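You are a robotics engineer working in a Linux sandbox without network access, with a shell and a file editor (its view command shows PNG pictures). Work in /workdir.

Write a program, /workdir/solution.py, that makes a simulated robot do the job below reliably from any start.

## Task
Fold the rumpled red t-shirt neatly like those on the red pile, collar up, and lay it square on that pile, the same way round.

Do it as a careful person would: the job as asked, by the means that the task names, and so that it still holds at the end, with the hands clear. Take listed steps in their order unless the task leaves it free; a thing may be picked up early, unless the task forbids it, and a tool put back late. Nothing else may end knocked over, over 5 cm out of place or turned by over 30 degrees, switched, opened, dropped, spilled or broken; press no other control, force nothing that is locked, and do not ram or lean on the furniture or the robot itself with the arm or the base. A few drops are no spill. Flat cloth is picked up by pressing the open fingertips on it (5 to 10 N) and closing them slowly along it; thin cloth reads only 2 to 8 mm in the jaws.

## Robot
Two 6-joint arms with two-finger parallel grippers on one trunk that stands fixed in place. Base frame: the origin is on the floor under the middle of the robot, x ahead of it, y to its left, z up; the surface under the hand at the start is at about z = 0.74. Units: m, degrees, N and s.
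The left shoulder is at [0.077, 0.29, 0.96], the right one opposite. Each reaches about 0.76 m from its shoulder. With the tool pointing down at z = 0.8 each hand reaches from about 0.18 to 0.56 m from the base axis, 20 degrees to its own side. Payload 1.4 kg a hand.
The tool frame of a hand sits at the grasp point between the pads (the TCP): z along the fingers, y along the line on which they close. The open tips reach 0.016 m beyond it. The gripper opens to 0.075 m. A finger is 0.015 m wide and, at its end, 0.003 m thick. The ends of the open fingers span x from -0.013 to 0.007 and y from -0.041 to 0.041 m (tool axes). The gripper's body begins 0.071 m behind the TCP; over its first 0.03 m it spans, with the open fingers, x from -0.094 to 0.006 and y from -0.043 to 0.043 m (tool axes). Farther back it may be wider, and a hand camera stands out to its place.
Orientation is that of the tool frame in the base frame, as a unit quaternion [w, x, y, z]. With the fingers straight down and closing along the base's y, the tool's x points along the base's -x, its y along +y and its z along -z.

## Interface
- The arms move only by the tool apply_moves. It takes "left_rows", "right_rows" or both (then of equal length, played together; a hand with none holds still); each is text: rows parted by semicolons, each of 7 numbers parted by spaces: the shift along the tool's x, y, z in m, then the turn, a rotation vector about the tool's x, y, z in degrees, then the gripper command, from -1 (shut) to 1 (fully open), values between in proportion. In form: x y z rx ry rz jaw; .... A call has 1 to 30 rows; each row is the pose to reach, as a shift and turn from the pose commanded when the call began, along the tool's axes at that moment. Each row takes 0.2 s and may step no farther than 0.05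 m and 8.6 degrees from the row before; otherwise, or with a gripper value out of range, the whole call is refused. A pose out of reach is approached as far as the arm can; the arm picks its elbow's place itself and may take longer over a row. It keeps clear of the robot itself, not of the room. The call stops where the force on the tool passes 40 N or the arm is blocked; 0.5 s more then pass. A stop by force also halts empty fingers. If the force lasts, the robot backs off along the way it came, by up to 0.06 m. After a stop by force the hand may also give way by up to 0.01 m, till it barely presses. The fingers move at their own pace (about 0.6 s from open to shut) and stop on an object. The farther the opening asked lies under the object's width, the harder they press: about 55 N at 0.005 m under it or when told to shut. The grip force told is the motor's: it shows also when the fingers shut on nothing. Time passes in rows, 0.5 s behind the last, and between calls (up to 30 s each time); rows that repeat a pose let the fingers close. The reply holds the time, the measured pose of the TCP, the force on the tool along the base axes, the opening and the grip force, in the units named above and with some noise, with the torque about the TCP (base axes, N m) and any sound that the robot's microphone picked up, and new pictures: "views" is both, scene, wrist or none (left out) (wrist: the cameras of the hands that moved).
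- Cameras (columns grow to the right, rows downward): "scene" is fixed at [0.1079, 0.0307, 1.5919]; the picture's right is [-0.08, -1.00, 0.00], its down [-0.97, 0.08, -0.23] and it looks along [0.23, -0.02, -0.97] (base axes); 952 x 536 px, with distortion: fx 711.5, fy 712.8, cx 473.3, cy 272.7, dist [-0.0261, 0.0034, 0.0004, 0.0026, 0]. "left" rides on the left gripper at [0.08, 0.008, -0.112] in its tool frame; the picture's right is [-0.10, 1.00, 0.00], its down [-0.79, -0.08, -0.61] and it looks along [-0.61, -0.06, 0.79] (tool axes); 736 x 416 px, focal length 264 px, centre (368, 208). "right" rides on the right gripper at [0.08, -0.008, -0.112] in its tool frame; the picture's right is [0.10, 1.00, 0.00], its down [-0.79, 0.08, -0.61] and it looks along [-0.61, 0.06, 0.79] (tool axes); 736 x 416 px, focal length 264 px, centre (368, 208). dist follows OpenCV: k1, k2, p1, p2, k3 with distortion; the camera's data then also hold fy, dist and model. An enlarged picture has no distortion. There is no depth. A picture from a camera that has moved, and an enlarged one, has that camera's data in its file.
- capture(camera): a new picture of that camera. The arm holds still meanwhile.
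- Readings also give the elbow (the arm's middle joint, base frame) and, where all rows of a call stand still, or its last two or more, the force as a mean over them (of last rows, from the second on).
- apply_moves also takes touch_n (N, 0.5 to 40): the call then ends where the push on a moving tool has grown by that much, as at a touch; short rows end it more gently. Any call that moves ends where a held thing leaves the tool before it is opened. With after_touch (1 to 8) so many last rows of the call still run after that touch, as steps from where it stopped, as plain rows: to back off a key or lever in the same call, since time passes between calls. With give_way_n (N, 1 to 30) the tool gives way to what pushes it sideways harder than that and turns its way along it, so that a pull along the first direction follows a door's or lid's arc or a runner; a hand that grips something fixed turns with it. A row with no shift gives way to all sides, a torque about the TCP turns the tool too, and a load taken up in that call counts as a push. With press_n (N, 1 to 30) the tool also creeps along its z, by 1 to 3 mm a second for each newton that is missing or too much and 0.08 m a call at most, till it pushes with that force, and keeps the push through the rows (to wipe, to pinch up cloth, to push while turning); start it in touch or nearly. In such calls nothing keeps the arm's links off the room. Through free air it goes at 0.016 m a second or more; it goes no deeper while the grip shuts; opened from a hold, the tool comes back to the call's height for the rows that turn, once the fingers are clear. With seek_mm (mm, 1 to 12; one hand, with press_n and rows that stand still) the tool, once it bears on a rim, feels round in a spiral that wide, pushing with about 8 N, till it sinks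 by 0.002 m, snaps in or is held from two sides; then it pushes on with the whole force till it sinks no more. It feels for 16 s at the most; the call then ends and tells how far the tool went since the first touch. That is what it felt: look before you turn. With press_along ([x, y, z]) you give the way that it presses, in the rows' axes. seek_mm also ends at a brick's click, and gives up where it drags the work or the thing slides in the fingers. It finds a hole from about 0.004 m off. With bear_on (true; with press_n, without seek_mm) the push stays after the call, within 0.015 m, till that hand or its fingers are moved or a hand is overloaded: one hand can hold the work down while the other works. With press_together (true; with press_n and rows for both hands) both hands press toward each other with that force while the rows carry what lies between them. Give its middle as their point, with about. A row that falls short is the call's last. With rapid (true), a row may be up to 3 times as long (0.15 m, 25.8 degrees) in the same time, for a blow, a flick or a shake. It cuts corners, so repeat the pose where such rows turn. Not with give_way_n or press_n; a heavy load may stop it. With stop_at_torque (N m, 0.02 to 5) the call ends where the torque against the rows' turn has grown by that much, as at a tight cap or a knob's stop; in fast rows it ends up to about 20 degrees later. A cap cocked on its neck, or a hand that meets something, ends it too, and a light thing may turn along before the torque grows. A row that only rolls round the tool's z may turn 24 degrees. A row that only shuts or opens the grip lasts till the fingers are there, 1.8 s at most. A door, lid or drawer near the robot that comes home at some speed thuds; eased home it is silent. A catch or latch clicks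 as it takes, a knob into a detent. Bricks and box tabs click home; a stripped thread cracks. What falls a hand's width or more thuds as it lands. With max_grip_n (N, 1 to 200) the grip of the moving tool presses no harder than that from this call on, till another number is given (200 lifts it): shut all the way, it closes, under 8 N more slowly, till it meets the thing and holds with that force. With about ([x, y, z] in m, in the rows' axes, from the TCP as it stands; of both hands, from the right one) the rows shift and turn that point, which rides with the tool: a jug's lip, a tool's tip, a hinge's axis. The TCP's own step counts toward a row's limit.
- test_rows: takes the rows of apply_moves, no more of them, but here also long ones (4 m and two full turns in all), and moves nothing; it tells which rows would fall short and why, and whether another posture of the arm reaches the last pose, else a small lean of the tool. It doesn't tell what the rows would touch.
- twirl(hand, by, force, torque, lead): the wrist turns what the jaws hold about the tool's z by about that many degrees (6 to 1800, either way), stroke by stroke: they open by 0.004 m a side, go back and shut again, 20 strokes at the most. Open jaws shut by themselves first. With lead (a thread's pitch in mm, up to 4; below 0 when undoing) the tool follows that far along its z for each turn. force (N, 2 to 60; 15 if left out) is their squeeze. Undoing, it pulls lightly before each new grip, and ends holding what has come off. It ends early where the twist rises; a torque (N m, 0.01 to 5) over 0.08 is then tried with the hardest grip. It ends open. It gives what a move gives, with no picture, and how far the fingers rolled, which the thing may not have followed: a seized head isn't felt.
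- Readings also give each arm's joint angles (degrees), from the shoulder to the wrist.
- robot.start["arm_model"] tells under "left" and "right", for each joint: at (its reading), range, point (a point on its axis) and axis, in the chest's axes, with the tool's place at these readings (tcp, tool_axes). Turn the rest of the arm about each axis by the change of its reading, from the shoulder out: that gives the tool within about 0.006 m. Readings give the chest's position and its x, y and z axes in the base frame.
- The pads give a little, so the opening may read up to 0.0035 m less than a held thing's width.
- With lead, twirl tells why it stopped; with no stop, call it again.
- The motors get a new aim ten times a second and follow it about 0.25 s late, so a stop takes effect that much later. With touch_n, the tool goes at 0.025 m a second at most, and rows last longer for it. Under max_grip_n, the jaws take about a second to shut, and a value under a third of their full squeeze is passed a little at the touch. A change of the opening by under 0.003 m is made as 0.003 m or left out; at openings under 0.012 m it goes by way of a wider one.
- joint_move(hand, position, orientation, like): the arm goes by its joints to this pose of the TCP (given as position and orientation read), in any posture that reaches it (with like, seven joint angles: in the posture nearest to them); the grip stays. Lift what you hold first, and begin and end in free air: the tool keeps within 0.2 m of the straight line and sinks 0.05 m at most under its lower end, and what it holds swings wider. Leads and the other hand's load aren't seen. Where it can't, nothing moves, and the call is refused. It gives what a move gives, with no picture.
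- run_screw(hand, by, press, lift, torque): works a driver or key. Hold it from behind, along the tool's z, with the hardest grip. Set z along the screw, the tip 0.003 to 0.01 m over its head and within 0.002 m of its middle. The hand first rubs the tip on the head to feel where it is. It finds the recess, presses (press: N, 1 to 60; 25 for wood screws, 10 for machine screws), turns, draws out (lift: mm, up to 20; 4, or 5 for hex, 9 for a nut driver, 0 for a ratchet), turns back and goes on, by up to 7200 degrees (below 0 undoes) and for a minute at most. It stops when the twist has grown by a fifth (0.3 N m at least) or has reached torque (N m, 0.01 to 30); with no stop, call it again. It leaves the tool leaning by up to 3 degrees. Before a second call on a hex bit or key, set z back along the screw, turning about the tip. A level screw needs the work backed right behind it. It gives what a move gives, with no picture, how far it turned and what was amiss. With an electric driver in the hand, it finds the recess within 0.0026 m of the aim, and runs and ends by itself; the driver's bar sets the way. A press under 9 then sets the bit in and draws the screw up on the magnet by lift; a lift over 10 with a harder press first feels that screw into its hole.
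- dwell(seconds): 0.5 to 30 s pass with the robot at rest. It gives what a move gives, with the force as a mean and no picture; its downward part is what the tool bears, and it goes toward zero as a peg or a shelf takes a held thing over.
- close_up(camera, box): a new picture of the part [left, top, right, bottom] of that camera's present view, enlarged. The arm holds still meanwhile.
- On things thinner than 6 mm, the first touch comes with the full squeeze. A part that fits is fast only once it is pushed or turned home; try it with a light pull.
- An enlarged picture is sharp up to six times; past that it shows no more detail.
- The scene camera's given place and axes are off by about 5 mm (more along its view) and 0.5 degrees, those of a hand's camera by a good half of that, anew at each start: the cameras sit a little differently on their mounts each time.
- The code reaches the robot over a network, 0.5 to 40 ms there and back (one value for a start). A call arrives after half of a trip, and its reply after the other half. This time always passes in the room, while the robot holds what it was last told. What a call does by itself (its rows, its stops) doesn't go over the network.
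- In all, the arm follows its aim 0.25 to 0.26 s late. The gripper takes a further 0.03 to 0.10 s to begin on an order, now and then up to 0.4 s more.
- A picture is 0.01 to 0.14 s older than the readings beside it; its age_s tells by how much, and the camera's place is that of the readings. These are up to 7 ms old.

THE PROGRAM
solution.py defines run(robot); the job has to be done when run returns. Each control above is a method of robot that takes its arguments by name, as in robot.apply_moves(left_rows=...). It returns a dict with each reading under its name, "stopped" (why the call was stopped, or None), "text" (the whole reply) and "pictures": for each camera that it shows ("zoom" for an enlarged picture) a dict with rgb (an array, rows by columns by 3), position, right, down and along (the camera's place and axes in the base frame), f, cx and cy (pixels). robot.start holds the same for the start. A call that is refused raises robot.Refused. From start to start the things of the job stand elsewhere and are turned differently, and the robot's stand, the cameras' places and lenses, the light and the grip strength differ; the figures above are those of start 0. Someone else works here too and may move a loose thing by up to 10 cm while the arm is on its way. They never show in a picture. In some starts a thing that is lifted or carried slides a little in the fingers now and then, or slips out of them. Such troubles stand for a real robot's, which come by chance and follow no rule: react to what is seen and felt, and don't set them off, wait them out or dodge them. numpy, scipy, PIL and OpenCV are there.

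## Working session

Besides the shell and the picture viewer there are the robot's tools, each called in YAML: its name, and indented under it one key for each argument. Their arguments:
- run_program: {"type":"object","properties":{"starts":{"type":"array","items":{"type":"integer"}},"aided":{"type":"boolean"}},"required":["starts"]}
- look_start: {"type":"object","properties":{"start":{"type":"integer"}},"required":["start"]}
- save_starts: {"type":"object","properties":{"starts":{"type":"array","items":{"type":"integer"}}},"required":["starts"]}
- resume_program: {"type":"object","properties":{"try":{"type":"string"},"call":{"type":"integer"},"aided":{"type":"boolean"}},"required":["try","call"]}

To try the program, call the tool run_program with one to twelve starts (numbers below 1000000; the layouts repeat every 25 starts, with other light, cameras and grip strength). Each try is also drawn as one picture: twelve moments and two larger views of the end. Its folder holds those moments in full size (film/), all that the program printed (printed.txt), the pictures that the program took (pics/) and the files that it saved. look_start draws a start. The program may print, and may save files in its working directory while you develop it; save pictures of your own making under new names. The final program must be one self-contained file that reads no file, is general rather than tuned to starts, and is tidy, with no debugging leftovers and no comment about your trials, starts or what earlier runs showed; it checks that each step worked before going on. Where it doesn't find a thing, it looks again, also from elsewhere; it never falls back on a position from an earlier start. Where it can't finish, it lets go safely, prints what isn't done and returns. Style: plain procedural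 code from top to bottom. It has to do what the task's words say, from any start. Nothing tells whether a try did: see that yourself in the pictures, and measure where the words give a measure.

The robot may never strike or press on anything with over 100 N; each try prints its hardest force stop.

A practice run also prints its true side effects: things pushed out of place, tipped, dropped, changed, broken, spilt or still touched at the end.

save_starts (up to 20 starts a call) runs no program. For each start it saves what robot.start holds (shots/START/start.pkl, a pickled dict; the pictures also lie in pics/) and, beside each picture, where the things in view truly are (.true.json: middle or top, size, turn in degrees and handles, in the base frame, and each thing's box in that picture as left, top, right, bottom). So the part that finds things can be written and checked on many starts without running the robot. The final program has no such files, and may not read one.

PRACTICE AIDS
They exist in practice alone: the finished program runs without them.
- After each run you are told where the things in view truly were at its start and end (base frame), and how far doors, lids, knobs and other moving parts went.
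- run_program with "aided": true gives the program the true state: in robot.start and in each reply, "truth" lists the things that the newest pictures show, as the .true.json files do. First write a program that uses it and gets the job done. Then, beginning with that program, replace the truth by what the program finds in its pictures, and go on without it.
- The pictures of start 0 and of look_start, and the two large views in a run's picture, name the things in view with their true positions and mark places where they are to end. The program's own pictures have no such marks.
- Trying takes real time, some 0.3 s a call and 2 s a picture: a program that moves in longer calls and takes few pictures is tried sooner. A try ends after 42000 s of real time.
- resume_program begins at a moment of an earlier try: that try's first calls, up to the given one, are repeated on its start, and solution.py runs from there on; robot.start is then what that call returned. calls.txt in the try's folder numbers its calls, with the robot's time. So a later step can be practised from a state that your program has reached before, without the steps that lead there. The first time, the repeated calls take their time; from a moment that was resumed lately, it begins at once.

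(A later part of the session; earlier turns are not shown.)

```bash
cd /workdir; cp -r src /tmp/src_049; for r in 2014 2019 2022; do echo == $r; grep -E 'SIDES|HEM|CUFFS|OPEN|marks|JUDGE|strip\?|!!|ONTO|SHAKE|insets|slid|plan|TAKE' runs/049_start$r/log.txt | dev/f 170 | head -70; done; cat dev/lv.py dev/cv.py
```

```text
== 2014
[12|3.2] OPEN HEAP -172.93862459678243 [.414 .214]
[357|22.6] plan [.421 .133 26.162] -> [.315 .32 -37.5] side 1 cost 5.3
[624|38.3] strip? [.407 .247 31.902] [.402 .257 24.48] widths [.066 .208 .243 .256 .267 .274 .282 .291 .343 .394 .422 .4] ends [-.212 .183] neck [.16 .001] [2190 2114]
[624|38.3] CUFFS {'left': ([.407 .473]) 'right': ([.559 .131])} 1.427707261362275 [1 1]
[624|38.3] plan [.479 .299 22.706] -> [.555 .34 .] side -1 cost 1.0
[956|63.6] HEM {'left': ([.286 .461]) 'right': ([.28  .183])} .005348739123230291
[956|63.6] plan [.283 .322 -1.176] -> [.255 .34 -22.5] side 1 cost 12.0
[1517|101.8] strip? [.434 .251 -26.502] [.434 .253 -25.781] widths [.278 .316 .32 .32 .317 .32 .32 .322 .348 .376 .4 .407] ends [-.231 .182] neck [.156 .006] [1412 1258 7
[1517|101.8] HEM {'left': ([.305 .476]) 'right': ([.195 .214])} 5.982501556920777
[1517|101.8] plan [.25 .345 -22.916] -> [.255 .34 -22.5] side 1 cost 11.9
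[1540|110.6] strip? [.434 .251 -26.455] [.434 .253 -25.765] widths [.277 .316 .32 .32 .317 .32 .32 .322 .347 .376 .4 .407] ends [-.231 .182] neck [.156 .006] [1415 1224 1
[1540|110.6] CUFFS {'left': ([.594 .363]) 'right': ([.449 .059])} .008700850946510321 [1 1]
[1540|110.6] plan [.521 .211 -25.493] -> [.555 .34 .] side -1 cost 1.0
[1912|135.5] strip? [.457 .34 -2.66] [.457 .346 -.096] widths [.276 .311 .32 .322 .32 .322 .324 .324 .376 .404 .391 .404] ends [-.236 .18] neck [.151 .012] [1979 1278]
[1912|135.5] CUFFS {'left': ([.56  .511]) 'right': ([.542 .163])} 30.712535770694256 [1 1]
[1912|135.5] plan [.545 .332 -4.825] -> [.555 .34 .] side -1 cost 1.0
[2212|158.9] strip? [.478 .347 3.634] [.477 .352 5.123] widths [.309 .317 .323 .324 .324 .325 .329 .327 .387 .415 .403 .395] ends [-.237 .167] neck [.141 .011] [1962 1318
[2212|158.9] HEM {'left': ([.245 .479]) 'right': ([.275 .197])} .004573885827506388
[2212|158.9] plan [.26 .338 6] -> [.255 .34 -22.5] side 1 cost 12.0
[2536|187.5] strip? [.444 .252 -23.94] [.444 .253 -23.744] widths [.311 .322 .323 .323 .323 .323 .323 .324 .375 .379 .406 .408] ends [-.238 .184] neck [.156 .004] [1648 1
[2536|187.5] plan [.389 .197 66.102] -> [.345 .22 30] side 1 cost 25.7
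[2536|187.5] SIDES [.443 .251 -24.685] {'right': ([.561 .121]) 'left': ([.216 .274])} 5.187443519694696 25.747258336975033
[2782|211.6] strip? [.405 .225 -64.714] [.41 .228 -60.63] widths [.193 .184 .184 .183 .186 .184 .179 .176 .171 .168 .163 .158] ends [-.243 .17] neck [.147 .016] [215]
[2783|211.6] insets [-40 -50]
[2802|218.9] ONTO PILE [.388 .258 -64.714] [.664 .035 45.929]
[2862|226.4] !! arms .002
[2887|227.7] !! arms .003
[3166|240.6] marks [.086 .017] wanted [.076 np.float64(.009323217131565198)]
[3219|248.4] JUDGE size [242.57 211.119] low [-114.506 -89.261] high [128.064 121.858] out 3 neck [86.442 22.551] hull [-55.408 13.182] miss 31 [90.606 95.776]
[3219|248.4] TAKE OFF [.58 -.041 45.929]
[3219|248.4] plan [.599 -.021 45.929] -> [.345 .26 -22.5] side 1 cost .9
[3888|279.7] strip? [.357 .254 -11.683] [.358 .263 -8.564] widths [. . . . . . .027 .18 .204 .225 .266 .271] ends [-.039 .181] neck [.143 .041] [242 229]
[3888|279.7] CUFFS {'left': ([.505 .331]) 'right': ([.464 .123])} .09914861414114597 [0 0]
[3888|279.7] plan [.484 .227 -11.265] -> [.555 .34 .] side -1 cost 3.1
[4216|305.6] strip? [.415 .351 7.627] [.413 .362 6.33] widths [.244 .268 .273 .27 .259 .262 .264 .265 .317 .314 .307 .293] ends [-.235 .184] neck [.153 .025] [1092 595]
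[4216|305.6] HEM {'left': ([.21  .441]) 'right': ([.23  .205])} .682074025642313
[4216|305.6] plan [.22 .323 4.79] -> [.255 .34 -22.5] side 1 cost 12.0
[4552|336.4] strip? [.436 .283 -18.676] [.442 .3 -19.312] widths [.266 .301 .311 .314 .315 .314 .313 .31 .311 .328 .334 .34] ends [-.229 .177] neck [.149 .017] [1124 404 
[4552|336.4] plan [.394 .231 72.296] -> [.345 .22 30] side 1 cost 25.7
[4552|336.4] SIDES [.436 .284 -17.785] {'right': ([.565 .177]) 'left': ([.223 .286])} 28.041841170851548 25.74921699717307
[4552|336.4] HEM {'left': ([.287 .472]) 'right': ([.207 .219])} 2.189740714679422
[4552|336.4] plan [.247 .345 -17.516] -> [.255 .34 -22.5] side 1 cost 11.9
[4996|373.2] strip? [.432 .258 -21.774] [.435 .267 -21.567] widths [.217 .303 .301 .308 .311 .314 .316 .315 .351 .366 .365 .366] ends [-.22 .183] neck [.156 .011] [1157 1
[4996|373.2] plan [.386 .205 68.729] -> [.345 .22 30] side 1 cost 25.7
[4996|373.2] SIDES [.432 .259 -21.3] {'right': ([.558 .138]) 'left': ([.214 .272])} 6.694390807628683 25.71352971341102
[5340|400.5] strip? [.398 .236 -63.022] [.378 .224 -57.01] widths [.051 .18 .173 .182 .19 .193 .194 .19 .184 .176 .167 .158] ends [-.214 .188] neck [.158 -.006] []
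[5340|400.5] CUFFS {'left': ([.512 .109]) 'right': ([.441 .057])} .2139443350082489 [0 0]
[5340|400.5] plan [.477 .083 -53.88] -> [.555 .34 .] side -1 cost 3.5
[5750|428.6] !! resync right [-.016 .009 .017 -1.218 -.636 -1.347 -.001]
[5752|428.6] strip? [.384 .35 -14.205] [.385 .369 -3.333] widths [.087 .206 .213 .22 .23 .23 .222 .259 .268 .244 .223 .188] ends [-.199 .171] neck [.14 .039] [1919]
[5752|428.6] CUFFS {'left': ([.517 .4]) 'right': ([.438 .255])} 29.173932064480535 [0 1]
[5752|428.6] plan [.469 .316 -29.491] -> [.555 .34 .] side -1 cost 3.2
[6077|454.9] strip? [.437 .355 -4.062] [.431 .388 9.699] widths [.205 .267 .275 .275 .271 .283 .289 .281 .271 .317 .331 .331] ends [-.242 .181] neck [.14 .066] [2485 165]
[6077|454.9] HEM {'left': ([.205 .473]) 'right': ([.243 .239])} 1.1163276739716472
[6077|454.9] plan [.224 .356 9.271] -> [.255 .34 -22.5] side 1 cost 12.0
[6097|464.3] strip? [.436 .355 -4.064] [.431 .387 9.755] widths [.205 .265 .275 .275 .271 .283 .289 .281 .271 .317 .331 .329] ends [-.242 .181] neck [.14 .067] [2491 165]
[6097|464.3] HEM {'left': ([.205 .475]) 'right': ([.243 .239])} 1.1466844333719988
[6097|464.3] plan [.224 .357 9.247] -> [.255 .34 -22.5] side 1 cost 12.0
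[6445|494.6] strip? [.433 .252 -25.62] [.436 .261 -21.775] widths [.27 .289 .299 .306 .311 .313 .312 .311 .342 .366 .388 .382] ends [-.233 .183] neck [.155 -.001] [1740 1
[6445|494.6] plan [.377 .194 64.113] -> [.345 .22 30] side 1 cost 25.7
[6445|494.6] SIDES [.433 .254 -25.19] {'right': ([.537 .116]) 'left': ([.217 .272])} 2.5882239810998566 25.67266480801225
[6714|518.7] strip? [.404 .226 -63.171] [.414 .231 -61.327] widths [.155 .167 .181 .191 .197 .199 .201 .2 .196 .196 .19 .19] ends [-.234 .192] neck [.16 .013] []
[6714|518.7] CUFFS {'left': ([.537 .113]) 'right': ([.4  .068])} 2.9457307733093825 [0 0]
[6714|518.7] plan [.468 .09 -71.769] -> [.555 .34 .] side -1 cost 3.7
[6733|526.6] strip? [.404 .226 -63.171] [.414 .231 -61.508] widths [.155 .167 .181 .191 .197 .2 .201 .2 .196 .196 .19 .19] ends [-.234 .192] neck [.161 .013] []
[6733|526.6] CUFFS {'left': ([.537 .112]) 'right': ([.4  .068])} 3.145656892516455 [0 0]
[6733|526.6] plan [.468 .09 -72.231] -> [.555 .34 .] side -1 cost 3.8
[7085|552.5] strip? [.415 .348 -6.017] [.414 .372 3.191] widths [.221 .241 .244 .25 .255 .252 .245 .239 .257 .25 .241 .229] ends [-.244 .181] neck [.143 .038] [1229]
[7086|552.5] SHAKE {'left': ([.219 .462]) 'right': ([.231 .26])} right False .09647599999999999
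[7086|552.5] plan [.225 .361 3.35] -> [.255 .32 7.5] side 1 cost 7.3
== 2019
[14|3.4] OPEN HEAP -175.44813907903279 [.431 .167]
[353|22.6] plan [.434 .091 23.966] -> [.315 .34 -37.5] side 1 cost 6.9
[596|38.4] strip? [.42 .264 24.605] [.42 .264 23.813] widths [.082 .137 .175 .178 .191 .218 .244 .269 .332 .411 .427 .407] ends [-.222 .191] neck [.156 .006] [2273 1864]
[596|38.4] CUFFS {'left': ([.418 .481]) 'right': ([.551 .124])} 1.0161678130147442 [1 1]
[596|38.4] plan [.481 .299 18.997] -> [.54 .34 .] side -1 cost 3.1
[965|64.5] SHAKE {'left': ([.278 .214]) 'right': ([.529 .129])} right False .098896
[965|64.5] plan [.404 .171 71.355] -> [.255 .3 7.5] side 1 cost 6.5
[1070|75.3] !! tight right [.63 .229 1.184 -53.163 84.648 63.618 .] -.018
[1161|79.9] !! tight right [.63 .229 1.184 -53.163 83.427 62.483 .] -.018
[1177|80.8] !! tight right [.63 .229 1.184 -53.163 83.427 62.483 .] -.018
[1191|81.6] !! tight right [.625 .221 1.164 -48.799 79.559 61.42 .028] -.012
[1244|91.2] SHAKE {'left': ([.545 .48]) 'right': ([.601 .23])} right False .042448
[1244|91.2] plan [.573 .355 12.623] -> [.255 .3 7.5] side 1 cost 6.0
[1244|91.2] SHAKE {'left': ([.546 .403]) 'right': ([.619 .219])} right False .042448
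[1244|91.2] plan [.583 .311 21.479] -> [.255 .3 7.5] side 1 cost 6.0
[1244|91.2] SHAKE {'left': ([.688 .241]) 'right': ([.601 .23])} left False .042448
[1244|91.2] plan [.645 .236 -83.01] -> [.555 .3 .] side -1 cost 13.7
[1244|91.2] SHAKE {'left': ([.553 .521]) 'right': ([.601 .23])} right False .042448
[1244|91.2] plan [.577 .376 9.372] -> [.255 .3 7.5] side 1 cost 6.0
[1244|91.2] SHAKE {'left': ([.674 .223]) 'right': ([.601 .23])} left False .042448
[1244|91.2] plan [.637 .227 -95.652] -> [.555 .3 .] side -1 cost 14.4
[1252|93.7] SHAKE {'left': ([.546 .403]) 'right': ([.601 .23])} right False .042452
[1252|93.7] plan [.574 .317 17.54] -> [.255 .3 7.5] side 1 cost 6.0
[1252|93.7] SHAKE {'left': ([.546 .403]) 'right': ([.619 .219])} right False .042452
[1252|93.7] plan [.583 .311 21.484] -> [.255 .3 7.5] side 1 cost 6.0
[1252|93.7] SHAKE {'left': ([.648 .215]) 'right': ([.619 .219])} right False .042452
[1252|93.7] plan [.634 .217 -97.999] -> [.555 .3 .] side -1 cost 14.7
[1252|93.7] SHAKE {'left': ([.688 .241]) 'right': ([.601 .23])} right False .042452
[1252|93.7] plan [.645 .236 -82.965] -> [.555 .3 .] side -1 cost 13.7
[1252|93.7] SHAKE {'left': ([.677 .225]) 'right': ([.601 .23])} right False .042452
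[1252|93.7] plan [.639 .228 -94.402] -> [.555 .3 .] side -1 cost 14.3
== 2022
[13|3.4] OPEN HEAP -167.771991163767 [.311 .201]
[357|23.4] plan [.322 .142 28.055] -> [.225 .24 -7.5] side 1 cost 16.0
[625|38.0] strip? [.362 .219 66.276] [.358 .222 51.686] widths [.107 .203 .235 .245 .259 .27 .281 .325 .341 .351 .377 .364] ends [-.232 .199] neck [.149 -.034] [2397 1402
[625|38.0] CUFFS {'left': ([.247 .417]) 'right': ([.529 .187])} 6.453358798055945 [1 1]
[625|38.0] plan [.377 .291 45.921] -> [.585 .3 15] side -1 cost 29.3
[1031|64.0] SHAKE {'left': ([.302 .302]) 'right': ([.381 .051])} right False .09350399999999999
[1031|64.0] plan [.341 .177 17.487] -> [.225 .28 7.5] side 1 cost 9.2
[1367|89.2] strip? [.439 .325 11.754] [.441 .314 8.427] widths [.297 .299 .306 .309 .315 .317 .317 .315 .335 .341 .35 .327] ends [-.236 .143] neck [.113 -.021] [1251 1039
[1367|89.2] HEM {'left': ([.21  .417]) 'right': ([.244 .153])} .5684944319660095
[1367|89.2] plan [.227 .285 7.34] -> [.24 .38 -22.5] side 1 cost 75.1
[1742|118.5] strip? [.429 .296 -24.578] [.43 .298 -22.885] widths [.28 .29 .302 .302 .306 .303 .3 .308 .34 .381 .389 .37] ends [-.236 .183] neck [.154 .012] [1751 1599]
[1742|118.5] plan [.372 .253 65.064] -> [.345 .24 37.5] side 1 cost 45.9
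[1742|118.5] SIDES [.428 .293 -26.025] {'right': ([.535 .177]) 'left': ([.21  .328])} 17.634856909389008 45.89388351742691
[1742|118.5] HEM {'left': ([.284 .501]) 'right': ([.181 .27])} 44.88107281684086
[1742|118.5] CUFFS {'left': ([.572 .415]) 'right': ([.453 .114])} 37.57787879206224 [1 1]
[1742|118.5] plan [.513 .264 -21.491] -> [.585 .3 15] side -1 cost 29.4
[2162|145.9] strip? [.505 .29 24.226] [.513 .264 16.377] widths [.287 .316 .314 .314 .313 .3 .283 .268 .255 .305 .368 .315] ends [-.243 .163] neck [.124 -.038] [1626 361]
[2162|145.9] HEM {'left': ([.262 .344]) 'right': ([.343 .079])} .0002611058036339354
[2162|145.9] plan [.303 .212 17.1] -> [.24 .38 -22.5] side 1 cost 75.3
[2528|174.6] strip? [.436 .286 -25.171] [.433 .279 -25.556] widths [.294 .296 .31 .314 .316 .315 .318 .317 .371 .383 .388 .389] ends [-.24 .184] neck [.154 .002] [1915 14
[2528|174.6] plan [.368 .242 63.61] -> [.345 .24 37.5] side 1 cost 45.9
[2528|174.6] SIDES [.434 .28 -28.377] {'right': ([.523 .165]) 'left': ([.212 .319])} 9.567990771574031 45.88425119575373
[2807|201.2] strip? [.415 .241 -54.308] [.41 .237 -50.714] widths [.163 .163 .167 .169 .167 .163 .157 .152 .144 .137 .14 .116] ends [-.244 .152] neck [.138 .018] []
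[2807|201.2] CUFFS {'left': ([.515 .161]) 'right': ([.449 .127])} 3.0225769787993824 [0 0]
[2807|201.2] plan [.482 .144 -63.05] -> [.585 .2 -7.5] side -1 cost 32.5
[2951|212.6] !! arms -.005
[3143|227.6] SHAKE {'left': ([.231 .268]) 'right': ([.485 .129])} right False .061224
[3143|227.6] plan [.358 .199 61.274] -> [.225 .28 7.5] side 1 cost 9.6
[3488|257.4] SHAKE {'left': ([.458 .306]) 'right': ([.255 .118])} left False .077112
[3488|257.4] plan [.357 .212 -47.205] -> [.57 .18 .] side -1 cost 48.0
[3790|275.9] !! tight left [.233 .336 1.163 15.147 37.422 3.052 .] -.011
[3814|277.4] !! tight left [.232 .329 1.162 14.804 33.779 .782 .] -.015
[3829|278.3] !! tight left [.207 .327 1.215 33.703 50.093 4.948 .028] -.026
[3845|279.2] !! tight left [.233 .335 1.162 33.784 39.728 5.219 .] -.008
[3886|284.9] !! tight left [.237 .341 1.158 33.901 34.511 4.871 .] -.009
[3889|286.1] !! tight left [.238 .341 1.157 33.83 38.963 5.62 .] -.009
[3894|287.6] strip? [.192 .191 19.873] [.193 .182 9.455] widths [. . . . . . .132 .21 .281 .35 .338 .308] ends [-.051 .153] neck [.111 -.031] [2114 1299]
[3894|287.6] CUFFS {'left': ([.231 .383]) 'right': ([.276 .061])} .42739363233443567 [1 1]
[3894|287.6] plan [.254 .222 7.984] -> [.585 .3 15] side -1 cost 29.2
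[3895|287.6] !! tight left [.241 .348 1.123 31.656 29.767 3.843 .003] -.01
[3899|289.4] !! tight left [.243 .351 1.073 27.88 14.621 .594 .005] -.005
[3902|290.7] !! tight left [.243 .35 1.084 28.953 19.945 1.713 .003] -.004
[4320|316.5] HEM {'left': ([.276 .342]) 'right': ([.342 .069])} .00022576423973609953
[4320|316.5] plan [.309 .205 13.642] -> [.24 .38 -22.5] side 1 cost 74.6
[4635|342.7] strip? [.439 .286 -26.342] [.437 .281 -24.707] widths [.312 .316 .312 .311 .309 .31 .31 .312 .342 .369 .384 .384] ends [-.236 .178] neck [.151 -.004] [1583 1
[4635|342.7] plan [.365 .235 63.284] -> [.345 .24 37.5] side 1 cost 45.8
[4635|342.7] SIDES [.439 .285 -26.97] {'right': ([.517 .159]) 'left': ([.213 .312])} 6.976184298804671 45.782209786572224
[5050|375.5] strip? [.411 .241 -51.735] [.41 .24 -48.093] widths [.163 .173 .176 .177 .176 .176 .173 .172 .166 .162 .156 .154] ends [-.239 .154] neck [.145 .008] []
[5051|375.5] insets [-40 -50 -60]
[5069|382.6] ONTO PILE [.388 .27 -51.735] [.575 .023 45.729]
[5427|401.9] marks [.074 .003] wanted [.076 np.float64(-.00038029336161411655)]
[5499|409.5] JUDGE size [260.327 201.811] low [-115.297 -96.518] high [145.031 105.293] out 3 neck [77.271 7.606] hull [-61.888 3.175] miss 38 [109.217 106.302]
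[5499|409.5] TAKE OFF [.478 -.042 45.729]
[5499|409.5] plan [.497 -.022 45.729] -> [.24 .28 -7.5] side 1 cost .6
[6025|434.4] strip? [.246 .269 -5.873] [.246 .269 -6.99] widths [. . . . . . .081 .183 .189 .201 .217 .22] ends [-.04 .17] neck [.144 -.009] []
[6025|434.4] CUFFS {'left': ([.397 .339]) 'right': ([.37  .165])} .019357956769480468 [0 0]
[6025|434.4] plan [.383 .252 -8.778] -> [.585 .2 -7.5] side -1 cost 31.7
[6334|458.3] strip? [.448 .226 7.979] [.446 .184 -3.952] widths [.179 .221 .228 .223 .227 .227 .227 .227 .23 .218 .193 .176] ends [-.237 .175] neck [.144 -.043] [1495]
[6334|458.3] CUFFS {'left': ([.559 .299]) 'right': ([.47  .111])} 1.8300761991641763 [1 0]
[6335|458.3] plan [.515 .205 -25.411] -> [.585 .2 -7.5] side -1 cost 31.8
[6725|483.8] SHAKE {'left': ([.609 .201]) 'right': ([.377 .038])} right False .067532
[6725|483.8] plan [.493 .12 -55.097] -> [.57 .18 .] side -1 cost 47.8
[7125|509.6] SHAKE {'left': ([.389 .328]) 'right': ([.376 .076])} right False .048096
[7125|509.6] plan [.382 .202 -2.929] -> [.225 .28 7.5] side 1 cost 9.2
[7424|538.5] strip? [.398 .318 82.77] [.406 .316 77.093] widths [.165 .262 .3 .303 .309 .313 .319 .355 .404 .416 .418 .387] ends [-.223 .169] neck [.143 -.013] [2470 1486
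[7424|538.5] HEM {'left': ([.24  .125]) 'right': ([.505 .131])} 4.241461282200258
[7424|538.5] plan [.373 .128 91.305] -> [.21 .34 -15] side 1 cost 75.1
[7640|554.5] !! tight left [.362 .421 .854 -137.363 61.669 -42.017 .] -.103
[7722|558.4] !! tight left [.362 .421 .854 -137.363 61.669 -42.017 .] -.103
[7831|563.9] !! tight left [.397 .411 .937 -125.249 76.018 -28.779 .028] -.006
#!/usr/bin/env python3
"""lv.py glob: per run: strip, held lays on the pile (scene), final scene zoom, final wrist"""
import sys,glob,pickle; sys.path.insert(0,'/workdir'); sys.path.insert(0,'/workdir/dev')
import numpy as np, cv2, solution as S, u
def top(p,fr,z,n=300,res=.001):
    g=np.stack(np.meshgrid((n/2-np.arange(n))*res,(n/2-np.arange(n))*res,indexing='ij'),-1)
    c,r,_=S.project(p,np.dstack([S.out_of(fr,g),np.full((n,n),S.TABLE+z)]))
    im=cv2.remap(p['rgb'],c.astype(np.float32),r.astype(np.float32),cv2.INTER_CUBIC)[...,::-1].copy()
    return cv2.convertScaleAbs(im,alpha=170/max(np.median(im[80:150,110:190,2]),60))
def box(im,t): cv2.rectangle(im,(150-91,150-111),(150+91,150+111),(0,255,0),1); cv2.putText(im,t,(2,14),0,0.5,(255,0,0),1); return im
if __name__=='__main__':
  T=[]; n=int(sys.argv[2])
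  for d in sorted(glob.glob(f'/workdir/runs/{sys.argv[1]}')):
    row=[]; name=d.split('start')[1]
    for f in sorted(glob.glob(d+'/k*_laid.pkl')*(len(sys.argv)<4)+glob.glob(d+'/k*_final.pkl')):
        k=pickle.load(open(f,'rb')); S.state.clear(); S.state.update(k['state']); pile=S.state['pile']
        if 'scene' in k: row.append(box(top(k['scene'],pile,0.052),name+' held'))
        else:
            if k.get('zoom'): row.append(box(top(k['zoom'],pile,0.052),name+' end'))
            if 'after' in k: fr=S.find_pile(k['before']); row.append(box(top(k['after'],pile if fr is None else fr,0.052),name+' wrist'))
    T+=row+([row[0]*0]*(-len(row)%n) if row and len(sys.argv)<4 else [])
  u.tile(T,n,'/workdir/pics/a.png')
"cv.py run... : the charts that the program made"
import sys,glob,pickle; sys.path.insert(0,'/workdir'); sys.path.insert(0,'/workdir/dev')
import numpy as np, cv2, solution as S, u, lv
T=[]
for d in sys.argv[2:]:
  for f in sorted(glob.glob('/workdir/runs/'+d+'/k*_look.pkl')+glob.glob('/workdir/runs/'+d+'/k*_final.pkl')):
    k=pickle.load(open(f,'rb')); S.state.clear(); S.state.update(k['state'])
    if 'chart' in k:
        im=np.uint8([[0,0,0],[200,200,200],[160,0,0],[150,170,255],[40,40,190]])[k['chart']]
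        if k['mask'] is not None: im[k['mask']&~S.shrunk(k['mask'],1)]=(0,255,0)
        c=int((S.state['table'][1]+0.8)/0.002); im=im[:360,max(c-220,0):max(c-220,0)+440][::-1,::-1].copy()
    elif k.get('strip zoom'): im=lv.top(k['strip zoom'],k['fold']+[0,0,90],0.006,440,0.00115)[40:400].copy()
    else: continue
    cv2.putText(im,f.split('start')[1][:8],(2,16),0,0.6,(255,0,0),2); T.append(im)
u.tile(T,int(sys.argv[1]),'/workdir/pics/a.png')
```

```bash
cd /workdir && for r in 2020 2013 2008; do echo == $r; grep -E 'SIDES|HEM|CUFFS|OPEN|marks|JUDGE|strip\?|!!|ONTO|SHAKE|insets|slid|plan|TAKE' runs/049_start$r/log.txt | dev/f 160 | head -80; done; python3 dev/cv.py 5 049_start2020
```

```text
== 2020
[11|2.8] OPEN HEAP 132.10485823366557 [.302 -.11]
[25|8.9] OPEN HEAP 131.8722857700378 [.302 -.11]
[372|27.4] plan [.311 -.168 -12.215] -> [.345 -.04 -15] side 1 cost .0
[583|41.7] strip? [.467 -.094 47.057] [.464 -.091 48.488] widths [.04 .094 .132 .182 .226 .251 .268 .325 .357 .435 .45 .424] ends [-.21 .194] neck [.156 .001] [
[583|41.7] CUFFS {'left': ([.386 .122]) 'right': ([.652 -.182])} .07438806345262002 [1 1]
[583|41.7] plan [.519 -.03 41.231] -> [.615 -.02 15] side -1 cost .2
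[862|64.6] HEM {'left': ([.296 .032]) 'right': ([.368 -.24])} .011825054182634917
[862|64.6] plan [.332 -.104 14.714] -> [.285 -.06 7.5] side 1 cost .3
[1211|89.2] strip? [.505 -.036 5.359] [.505 -.035 6.909] widths [.305 .313 .319 .322 .325 .324 .324 .324 .33 .353 .398 .398] ends [-.241 .187] neck [.159 .009] 
[1211|89.2] plan [.47 .04 -83.099] -> [.45 .1 -67.5] side 1 cost .8
[1211|89.2] SIDES [.505 -.036 5.706] {'left': ([.662 .064]) 'right': ([.279 .017])} .6481700991577408 .7898048171179636
[1211|89.2] plan [.47 .04 96.901] -> [.495 .06 75] side -1 cost 3.6
[1211|89.2] SIDES [.505 -.036 5.706] {'right': ([.662 .064]) 'left': ([.279 .017])} 32.03160754322995 3.626209273402058
[1544|115.9] strip? [.507 .053 23.834] [.506 .055 19.515] widths [.164 .166 .171 .171 .173 .173 .174 .171 .169 .167 .168 .167] ends [-.246 .177] neck [.151 .002
[1545|115.9] insets [-56 -66 -76 -86 -95]
[1573|125.5] slid [.435 -.312 2.057] [.003 .003]
[1590|132.3] ONTO PILE [.474 .035 23.834] [.433 -.315 1.057]
[1893|148.4] marks [.079 .004] wanted [.076 np.float64(.0014399168504131811)]
[1955|156.8] JUDGE size [245.558 202.131] low [-116.348 -106.431] high [129.21 95.7] out 15 neck [77.837 12.54] hull [-66.127 7.506] miss 25 [95.453 94.96]
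[1955|156.8] TAKE OFF [.324 -.322 1.057]
[1955|156.8] plan [.352 -.322 1.057] -> [.345 -.04 .] side 1 cost .2
[2403|181.5] strip? [.352 -.031 -3.866] [.351 -.036 -5.817] widths [. . . . . . . .172 .181 .185 .191 .195] ends [-.023 .186] neck [.154 .007] []
[2403|181.5] CUFFS {'left': ([.518 .051]) 'right': ([.531 -.113])} .0012221286752730986 [0 0]
[2403|181.5] plan [.525 -.031 4.508] -> [.645 . .] side -1 cost .2
[2646|202.6] strip? [.476 .012 -6.311] [.476 .01 -7.645] widths [. . . . . . . .184 .187 .197 .204 .209] ends [-.02 .19] neck [.15 .003] [278]
[2646|202.6] CUFFS {'left': ([.653 .085]) 'right': ([.655 -.088])} .10837076302842504 [0 0]
[2646|202.6] plan [.654 -.001 .552] -> [.645 . .] side -1 cost .2
[2916|223.8] strip? [.479 .013 -4.985] [.479 .012 -6.24] widths [. . . . . . . .187 .199 .213 .219 .221] ends [-.024 .187] neck [.146 -.001] [277 74]
[2917|223.8] SHAKE {'left': ([.479 .077]) 'right': ([.655 -.089])} right False .044227999999999996
[2917|223.8] plan [.567 -.006 46.628] -> [.33 .04 7.5] side 1 cost .7
[3375|255.3] strip? [.278 .164 -26.182] [.277 .162 -27.967] widths [. . . . . . . .053 .206 .266 .347 .348] ends [-.004 .258] neck [.149 .016] [4044 645]
[3376|255.3] SHAKE {'left': ([.492 .061]) 'right': ([.343 -.087])} left False .063856
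[3376|255.3] plan [.417 -.013 -45.053] -> [.66 -.04 -7.5] side -1 cost .4
[3771|281.9] SHAKE {'left': ([.366 .18]) 'right': ([.293 -.033])} right True .112928
[3771|281.9] plan [.329 .074 -18.808] -> [.66 -.04 -7.5] side -1 cost .3
[4099|305.3] HEM {'left': ([.453 .167]) 'right': ([.367 -.064])} 4.827299250729603e-07
[4099|305.3] plan [.41 .052 -20.452] -> [.27 .06 -7.5] side 1 cost .5
[4394|329.3] HEM {'left': ([.28 .19]) 'right': ([.254 -.053])} .20556619737729442
[4394|329.3] plan [.267 .068 -6.014] -> [.27 .06 -7.5] side 1 cost .5
[4761|357.5] CUFFS {'left': ([.566 .137]) 'right': ([.532 -.134])} .000913596473426083 [1 1]
[4761|357.5] plan [.549 .001 -7.277] -> [.66 -.04 -7.5] side -1 cost .2
[5023|382.3] strip? [.558 -.015 -8.426] [.552 -.031 -19.332] widths [.267 .321 .321 .314 .311 .309 .309 .303 .3 .338 .354 .366] ends [-.24 .177] neck [.139 -.05
[5023|382.3] plan [.503 -.102 71.327] -> [.465 -.1 75] side 1 cost 3.5
[5023|382.3] SIDES [.553 -.028 -14.63] {'right': ([.678 -.161]) 'left': ([.327 -.043])} .3423118631944042 3.520486602515511
[5237|404.5] strip? [.514 -.048 -18.955] [.521 -.024 -15.805] widths [.161 .158 .165 .166 .167 .168 .166 .168 .169 .169 .172 .168] ends [-.25 .183] neck [.158 .
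[5237|404.5] CUFFS {'left': ([.696 -.043]) 'right': ([.624 -.151])} 68.10269182335884 [0 1]
[5237|404.5] SHAKE {'left': ([.281 -.036]) 'right': ([.624 -.153])} right False .071236
[5237|404.5] plan [.452 -.094 71.107] -> [.33 .04 7.5] side 1 cost 1.0
[5533|428.2] strip? [.449 .059 -73.733] [.426 .051 -70.287] widths [.208 .221 .229 .242 .255 .266 .275 .329 .356 .398 .414 .389] ends [-.243 .19] neck [.161 -.0
[5533|428.2] plan [.482 .101 19.802] -> [.51 .04 67.5] side -1 cost 3.9
[5533|428.2] SIDES [.45 .058 -73.835] {'right': ([.547 -.08]) 'left': ([.417 .282])} .09351764054577438 3.89687682942255
[5833|450.9] strip? [.535 -.026 -25.105] [.535 -.027 -24.334] widths [.149 .145 .146 .147 .149 .15 .15 .148 .147 .148 .162 .144] ends [-.249 .177] neck [.153 .0
[5834|450.9] insets [-55 -64 -74 -71 -67]
[5852|458.1] ONTO PILE [.5 -.013 -25.105] [.431 -.312 1.945]
[6117|473.8] marks [.077 -.027] wanted [.076 np.float64(.00031862887821684565)]
[6293|480.9] marks [.078 .003] wanted [.076 np.float64(.00031862887821684565)]
[6341|488.7] JUDGE size [252.842 209.891] low [-115.677 -98.391] high [137.165 111.5] out 17 neck [73.799 2.848] hull [-63.485 25.59] miss 31 [95.923 95.271]
[6341|488.7] TAKE OFF [.324 -.312 1.945]
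[6342|488.7] plan [.352 -.311 1.945] -> [.345 -.04 .] side 1 cost .2
[6787|512.9] strip? [.349 -.021 -6.661] [.347 -.029 -8.496] widths [. . . . . . . .135 .181 .209 .238 .256] ends [-.02 .187] neck [.16 -.011] []
[6787|512.9] CUFFS {'left': ([.515 .082]) 'right': ([.484 -.159])} .03625347458172395 [0 0]
[6787|512.9] plan [.499 -.039 -7.254] -> [.66 -.04 -7.5] side -1 cost .2
[7267|543.1] SHAKE {'left': ([.474 -.009]) 'right': ([.594 -.25])} right False .067984
[7267|543.1] plan [.534 -.13 26.481] -> [.33 .04 7.5] side 1 cost .6
[7595|567.6] SHAKE {'left': ([.65  .114]) 'right': ([.38  -.121])} left False .073556
[7595|567.6] plan [.515 -.004 -48.852] -> [.66 -.04 -7.5] side -1 cost .5
[8105|607.2] slid [.422 -.403 -5.078] [-.012 -.007]
== 2013
[12|3.2] OPEN HEAP 150.80568953258614 [.249 .134]
[327|21.2] plan [.267 .061 14.581] -> [.24 .12 .] side 1 cost .2
[521|34.6] strip? [.366 .113 64.403] [.36 .117 60.722] widths [.113 .182 .244 .262 .278 .283 .298 .306 .366 .434 .447 .428] ends [-.227 .19] neck [.16 .001] [25
[521|34.6] CUFFS {'left': ([.231 .305]) 'right': ([.573 .088])} 2.168044365283913 [1 1]
[521|34.6] plan [.402 .197 57.558] -> [.57 .2 .] side -1 cost .9
[868|61.4] strip? [.501 .191 6.338] [.501 .184 2.025] widths [.306 .316 .318 .324 .324 .326 .326 .364 .421 .449 .461 .408] ends [-.245 .166] neck [.137 -.012] [
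[868|61.4] HEM {'left': ([.284 .321]) 'right': ([.286 .041])} 9.15948106713298e-06
[868|61.4] plan [.285 .181 .527] -> [.225 .1 .] side 1 cost 1.0
[1180|84.3] strip? [.452 .097 -.661] [.452 .1 .259] widths [.312 .314 .32 .322 .322 .322 .322 .324 .374 .39 .41 .394] ends [-.247 .183] neck [.155 .012] [2026 1
[1180|84.3] plan [.42 .028 -88.942] -> [.465 .06 -60] side -1 cost 5.0
[1180|84.3] SIDES [.452 .097 -.621] {'left': ([.612 .031]) 'right': ([.229 .024])} 1.4449334955533015 5.007506339446938
[1181|84.3] plan [.42 .028 91.058] -> [.42 -.02 82.5] side 1 cost 3.8
[1181|84.3] SIDES [.452 .097 -.621] {'right': ([.612 .031]) 'left': ([.229 .024])} 2.01541049792751 3.8035618173244283
[1462|107.0] strip? [.464 .038 -10.555] [.465 .042 -4.314] widths [.169 .169 .167 .165 .165 .164 .162 .16 .159 .175 .155 .153] ends [-.252 .178] neck [.156 .019
[1463|107.0] insets [-58 -61 -60 -55 -54]
[1480|112.7] ONTO PILE [.428 .045 -10.555] [.333 -.201 1.458]
[1755|128.6] marks [.075 .005] wanted [.076 np.float64(.008160937392485707)]
[1814|135.8] JUDGE size [246.724 195.756] low [-116.284 -95.332] high [130.44 100.424] out 9 neck [71.976 10.118] hull [-68.674 10.62] miss 25 [102.647 103.087]
[1814|135.8] TAKE OFF [.222 -.191 1.458]
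[1814|135.8] plan [.25 -.19 1.458] -> [.3 .1 .] side 1 cost .1
[2370|160.0] strip? [.295 .1 -2.024] [.295 .096 -4.484] widths [. . . . . . . .164 .172 .178 .186 .202] ends [-.032 .18] neck [.155 .003] []
[2370|160.0] CUFFS {'left': ([.461 .18]) 'right': ([.446 .009])} .0008455337770527439 [0 0]
[2370|160.0] plan [.454 .094 -4.77] -> [.585 .22 .] side -1 cost .7
[2665|183.7] strip? [.45 .226 -.339] [.447 .204 -6.669] widths [. . . . . . .186 .184 .202 .218 .224 .226] ends [-.047 .149] neck [.129 -.008] []
[2665|183.7] CUFFS {'left': ([.589 .302]) 'right': ([.589 .132])} 12.084842380298666 [0 0]
[2665|183.7] plan [.578 .208 -6.401] -> [.585 .22 .] side -1 cost .7
[2951|205.1] !! tight left [.233 .334 1.174 12.45 40.186 3.081 .] -.009
[2976|207.0] !! tight left [.232 .328 1.172 10.921 40.63 1.845 .] -.012
[2987|207.7] !! tight left [.205 .324 1.225 37.686 52.28 5.86 .028] -.033
[3002|208.6] !! tight left [.242 .365 1.137 37.167 30.741 2.861 .006] -.008
[3022|214.2] !! tight left [.245 .371 1.134 37.219 34.726 5.087 .006] -.006
[3029|216.5] SHAKE {'left': ([.261 .37]) 'right': ([.231 .038])} right False .036716
[3029|216.5] plan [.246 .204 -5.112] -> [.585 .14 -7.5] side -1 cost 1.9
[3349|246.7] SHAKE {'left': ([.337 .266]) 'right': ([.55  -.085])} left False .08784399999999999
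[3349|246.7] plan [.443 .09 31.172] -> [.24 .16 .] side 1 cost .3
[3700|269.9] SHAKE {'left': ([.536 .021]) 'right': ([.246 -.05])} left True .10989199999999999
[3700|269.9] plan [.391 -.014 -76.073] -> [.24 .16 .] side 1 cost .9
[4032|296.4] strip? [.395 .122 -82.783] [.413 .126 -77.057] widths [.29 .302 .307 .313 .3 .302 .309 .343 .351 .392 .396 .355] ends [-.258 .17] neck [.136 .028] 
[4032|296.4] HEM {'left': ([.235 .329]) 'right': ([.487 .379])} 320.38705188091274
[4032|296.4] CUFFS {'left': ([.576 .09]) 'right': ([.242 -.001])} 4.268477637860162 [1 1]
[4032|296.4] plan [.409 .044 -74.75] -> [.585 .1 -7.5] side -1 cost 1.0
[4338|324.2] strip? [.504 .11 -12.34] [.506 .124 -6.451] widths [.308 .315 .317 .316 .318 .319 .319 .321 .349 .407 .416 .41] ends [-.247 .167] neck [.134 .03] [
[4338|324.2] HEM {'left': ([.302 .297]) 'right': ([.267 .009])} 8.031750144125748e-05
[4338|324.2] plan [.284 .153 -6.871] -> [.225 .1 .] side 1 cost 1.0
[4577|346.0] strip? [.449 .093 -.534] [.449 .094 -2.235] widths [.314 .312 .316 .32 .32 .32 .32 .32 .384 .386 .392 .384] ends [-.246 .18] neck [.155 -.001] [191
[4577|346.0] plan [.418 .018 -91.148] -> [.465 .06 -60] side -1 cost 5.0
[4577|346.0] SIDES [.448 .088 -2.731] {'left': ([.612 .015]) 'right': ([.225 .022])} 1.8490760743992696 5.012245315461861
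[4577|346.0] plan [.418 .018 88.852] -> [.42 -.02 82.5] side 1 cost 3.8
[4577|346.0] SIDES [.448 .088 -2.731] {'right': ([.612 .015]) 'left': ([.225 .022])} 2.20807675451363 3.793972223109004
[4837|369.5] strip? [.464 .033 -10.401] [.464 .034 -5.919] widths [.163 .165 .164 .163 .163 .162 .162 .161 .16 .167 .159 .157] ends [-.254 .176] neck [.152 .006
[4839|369.5] insets [-58 -61 -60 -55 -53]
[4855|375.8] ONTO PILE [.428 .041 -10.401] [.332 -.202 1.498]
[5107|392.8] marks [.078 -.017] wanted [.076 np.float64(-.0010034610606453592)]
[5265|398.6] marks [.077 .002] wanted [.076 np.float64(-.0010034610606453592)]
[5318|405.8] JUDGE size [235.083 197.994] low [-116.066 -89.622] high [119.017 108.373] out 5 neck [82.571 8.024] hull [-60.456 21.532] miss 17 [103.195 102.575
== 2008
[11|3.3] OPEN HEAP 136.24491446640909 [.318 -.223]
[24|8.6] OPEN HEAP 136.29823990357482 [.318 -.223]
[399|27.3] plan [.291 -.299 -10.833] -> [.315 -.16 -7.5] side 1 cost .0
[644|42.2] strip? [.446 -.178 64.828] [.434 -.171 56.678] widths [.142 .2 .211 .238 .257 .27 .282 .322 .346 .373 .397 .385] ends [-.228 .192] neck [.159 .003] [
[644|42.2] CUFFS {'left': ([.329 .018]) 'right': ([.631 -.211])} .043611061179942325 [1 1]
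[644|42.2] plan [.48 -.097 52.745] -> [.615 -.14 15] side -1 cost .3
[970|65.0] HEM {'left': ([.313 -.088]) 'right': ([.381 -.354])} .03372254062150914
[970|65.0] plan [.347 -.221 14.401] -> [.27 -.14 15] side 1 cost .5
[1334|90.3] strip? [.485 -.086 15.844] [.486 -.088 15.021] widths [.3 .303 .312 .315 .315 .317 .318 .321 .368 .397 .391 .383] ends [-.244 .182] neck [.154 -.003
[1334|90.3] plan [.438 -.023 -74.378] -> [.435 .06 -75] side 1 cost 1.1
[1334|90.3] SIDES [.486 -.088 14.649] {'left': ([.62  .028]) 'right': ([.256 -.073])} .4019042869556766 1.1078738765617906
[1602|113.6] strip? [.491 .013 16.41] [.49 .014 15.514] widths [.16 .161 .163 .163 .162 .163 .159 .16 .159 .16 .159 .159] ends [-.246 .169] neck [.147 .001] []
[1603|113.6] insets [-56 -66 -76 -85 -95]
[1637|124.3] slid [.439 -.317 -4.572] [.016 .005]
[1648|128.7] ONTO PILE [.456 .002 16.41] [.443 -.311 -5.572]
[2269|147.5] marks [.074 .004] wanted [.076 np.float64(-.0008538363409936974)]
[2323|154.5] JUDGE size [239.117 202.34] low [-116.554 -98.198] high [122.563 104.142] out 7 neck [74.364 23.872] hull [-67.324 5.275] miss 21 [103.346 103.144]
[2401|165.8] slid [.45 -.503 2.339] [.02 -.002]
```

View /workdir/pics/a.png

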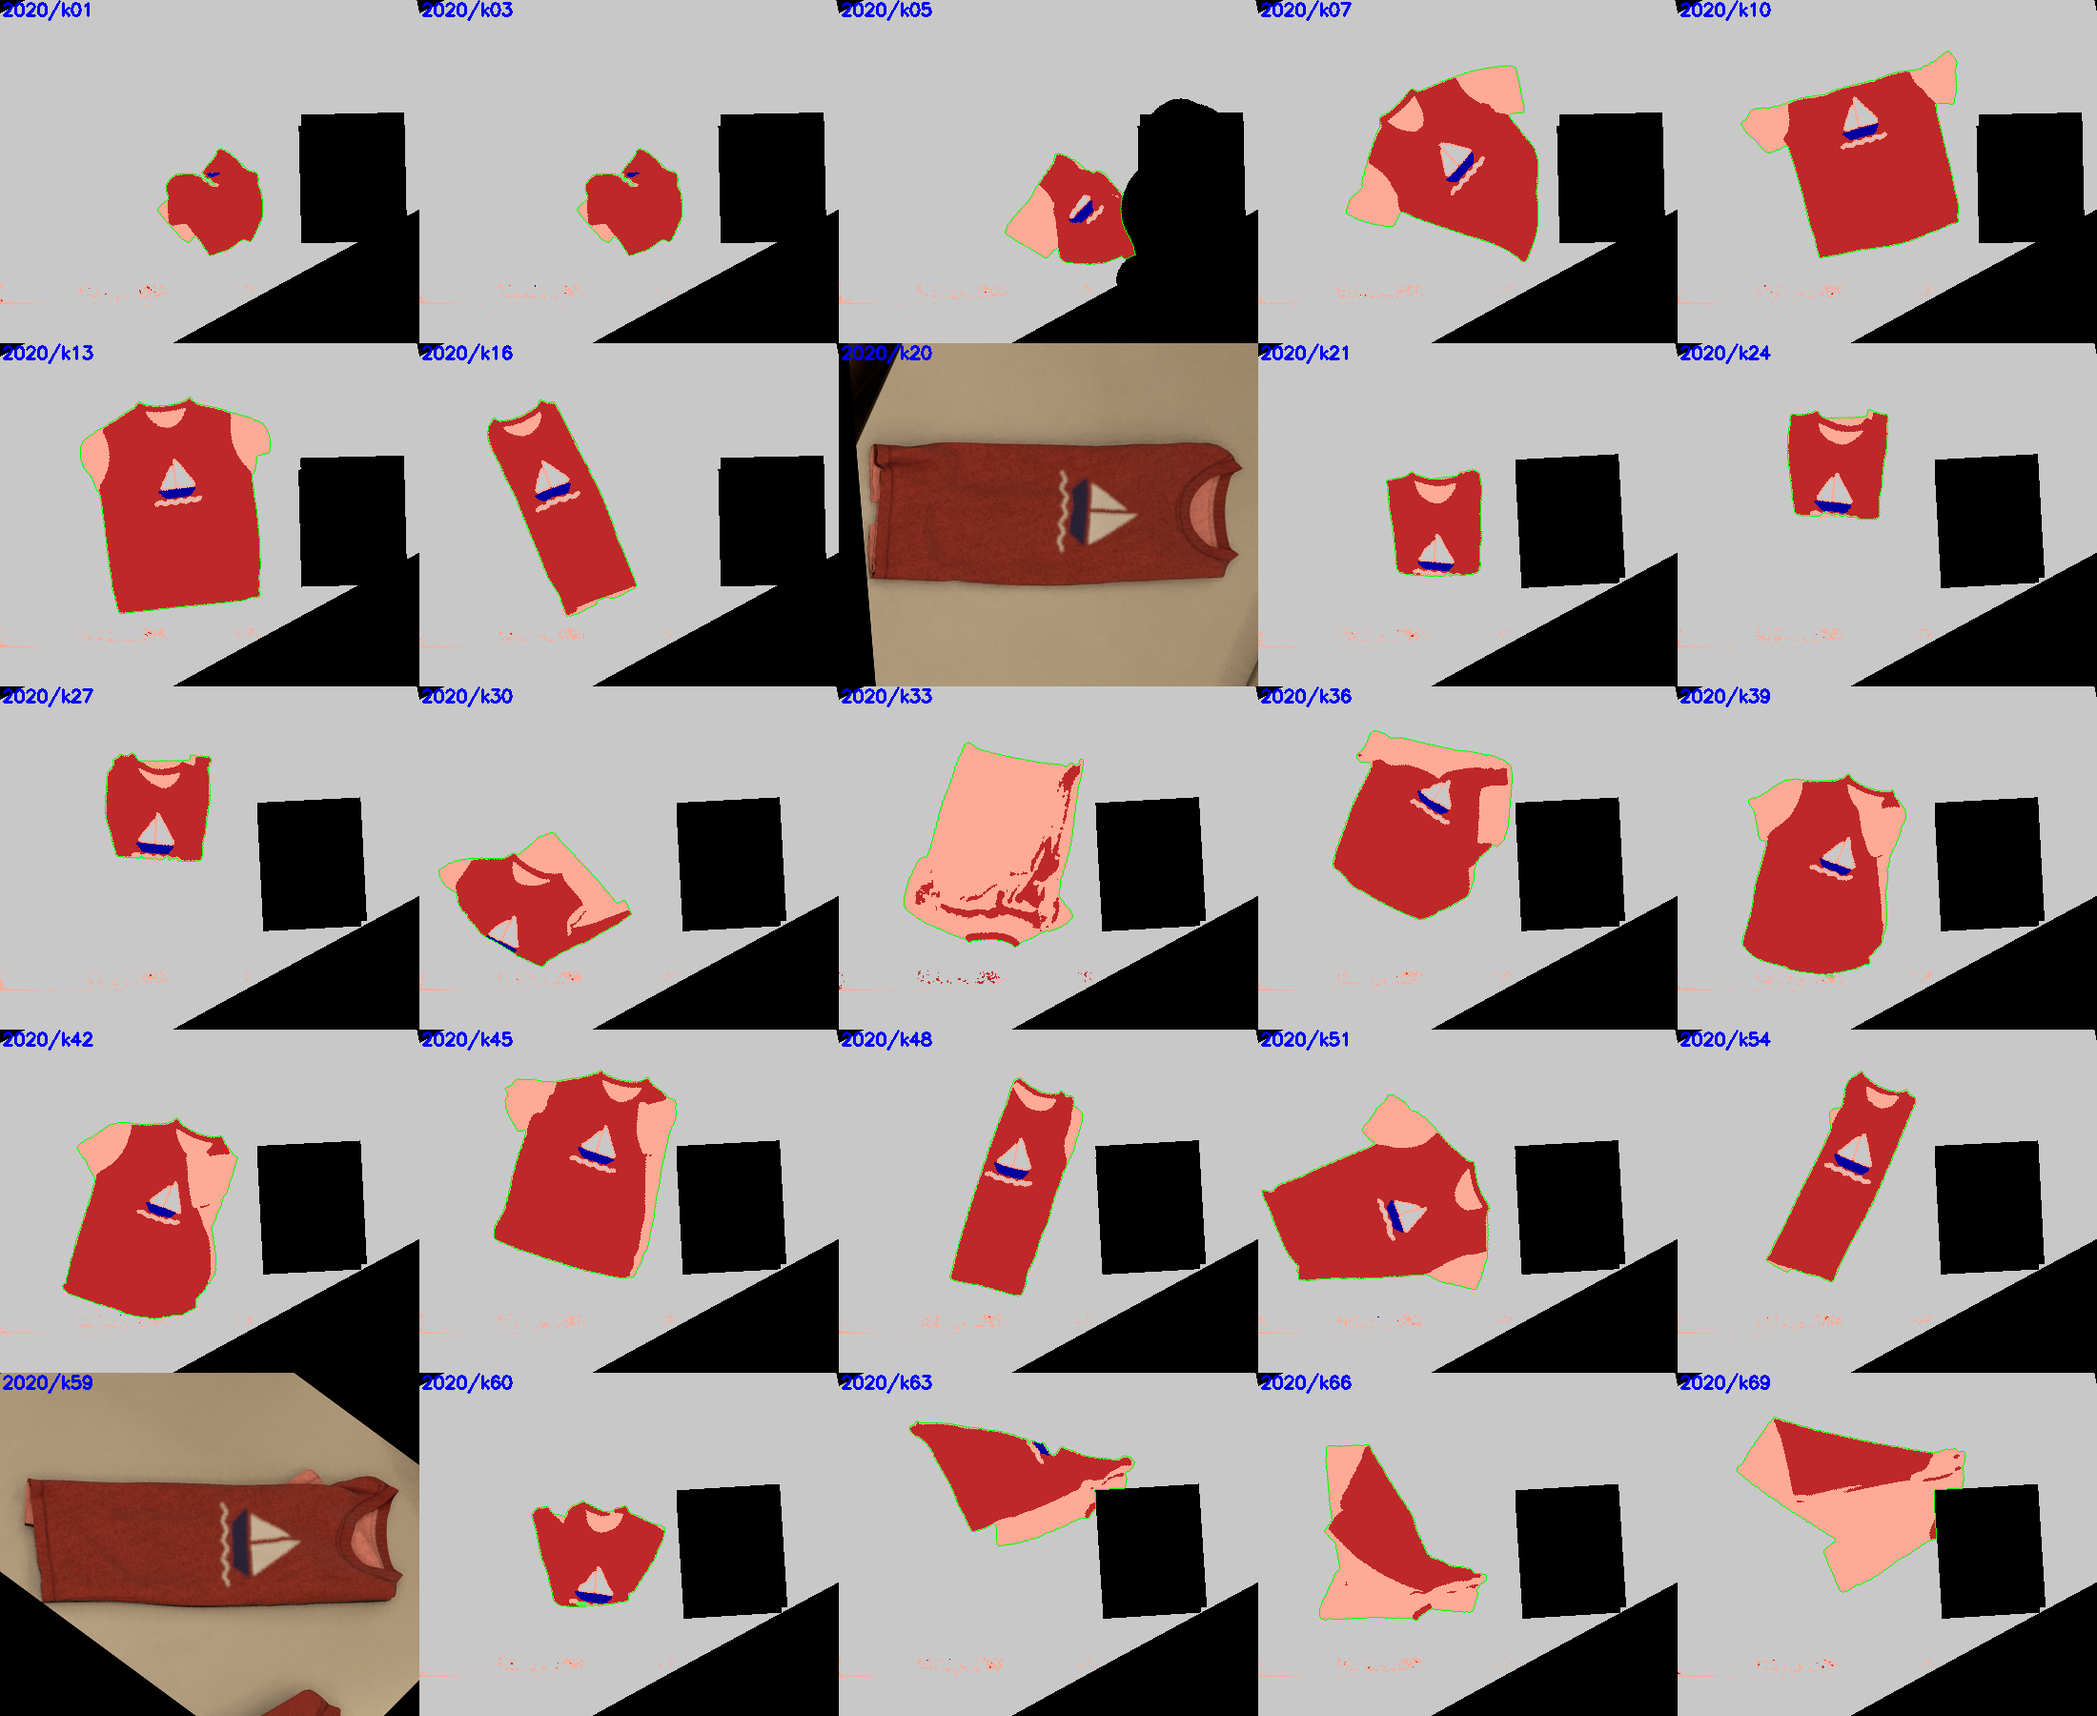

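```bash
cd /workdir && python3 dev/lv.py '049_*' 6 f; cp pics/a.png pics/b.png; python3 dev/jv.py '049_*' 6 | dev/f 200
```

```text
049_start2008 JUDGE size [239 202] low [-117 -98] high [123 104] out 7 neck [74 24] hull [-67 5] miss 21 [103 103]
 eye [-.21 .009] 1.12
049_start2013 JUDGE size [247 196] low [-116 -95] high [130 100] out 9 neck [72 10] hull [-69 11] miss 25 [103 103]
 eye [-.205 .026] 1.1212
049_start2013 JUDGE size [235 198] low [-116 -90] high [119 108] out 5 neck [83 8] hull [-60 22] miss 17 [103 103]
 eye [-.205 .024] 1.1185
049_start2014 JUDGE size [243 211] low [-115 -89] high [128 122] out 3 neck [86 23] hull [-55 13] miss 31 [91 96]
 eye [-.217 .018] 1.1195
049_start2020 JUDGE size [246 202] low [-116 -106] high [129 96] out 15 neck [78 13] hull [-66 8] miss 25 [95 95]
 eye [-.206 .005] 1.1198
049_start2020 JUDGE size [253 210] low [-116 -98] high [137 112] out 17 neck [74 3] hull [-63 26] miss 31 [96 95]
 eye [-.206 .005] 1.1197
049_start2022 JUDGE size [260 202] low [-115 -97] high [145 105] out 3 neck [77 8] hull [-62 3] miss 38 [109 106]
 eye [-.188 .024] 1.1182
```

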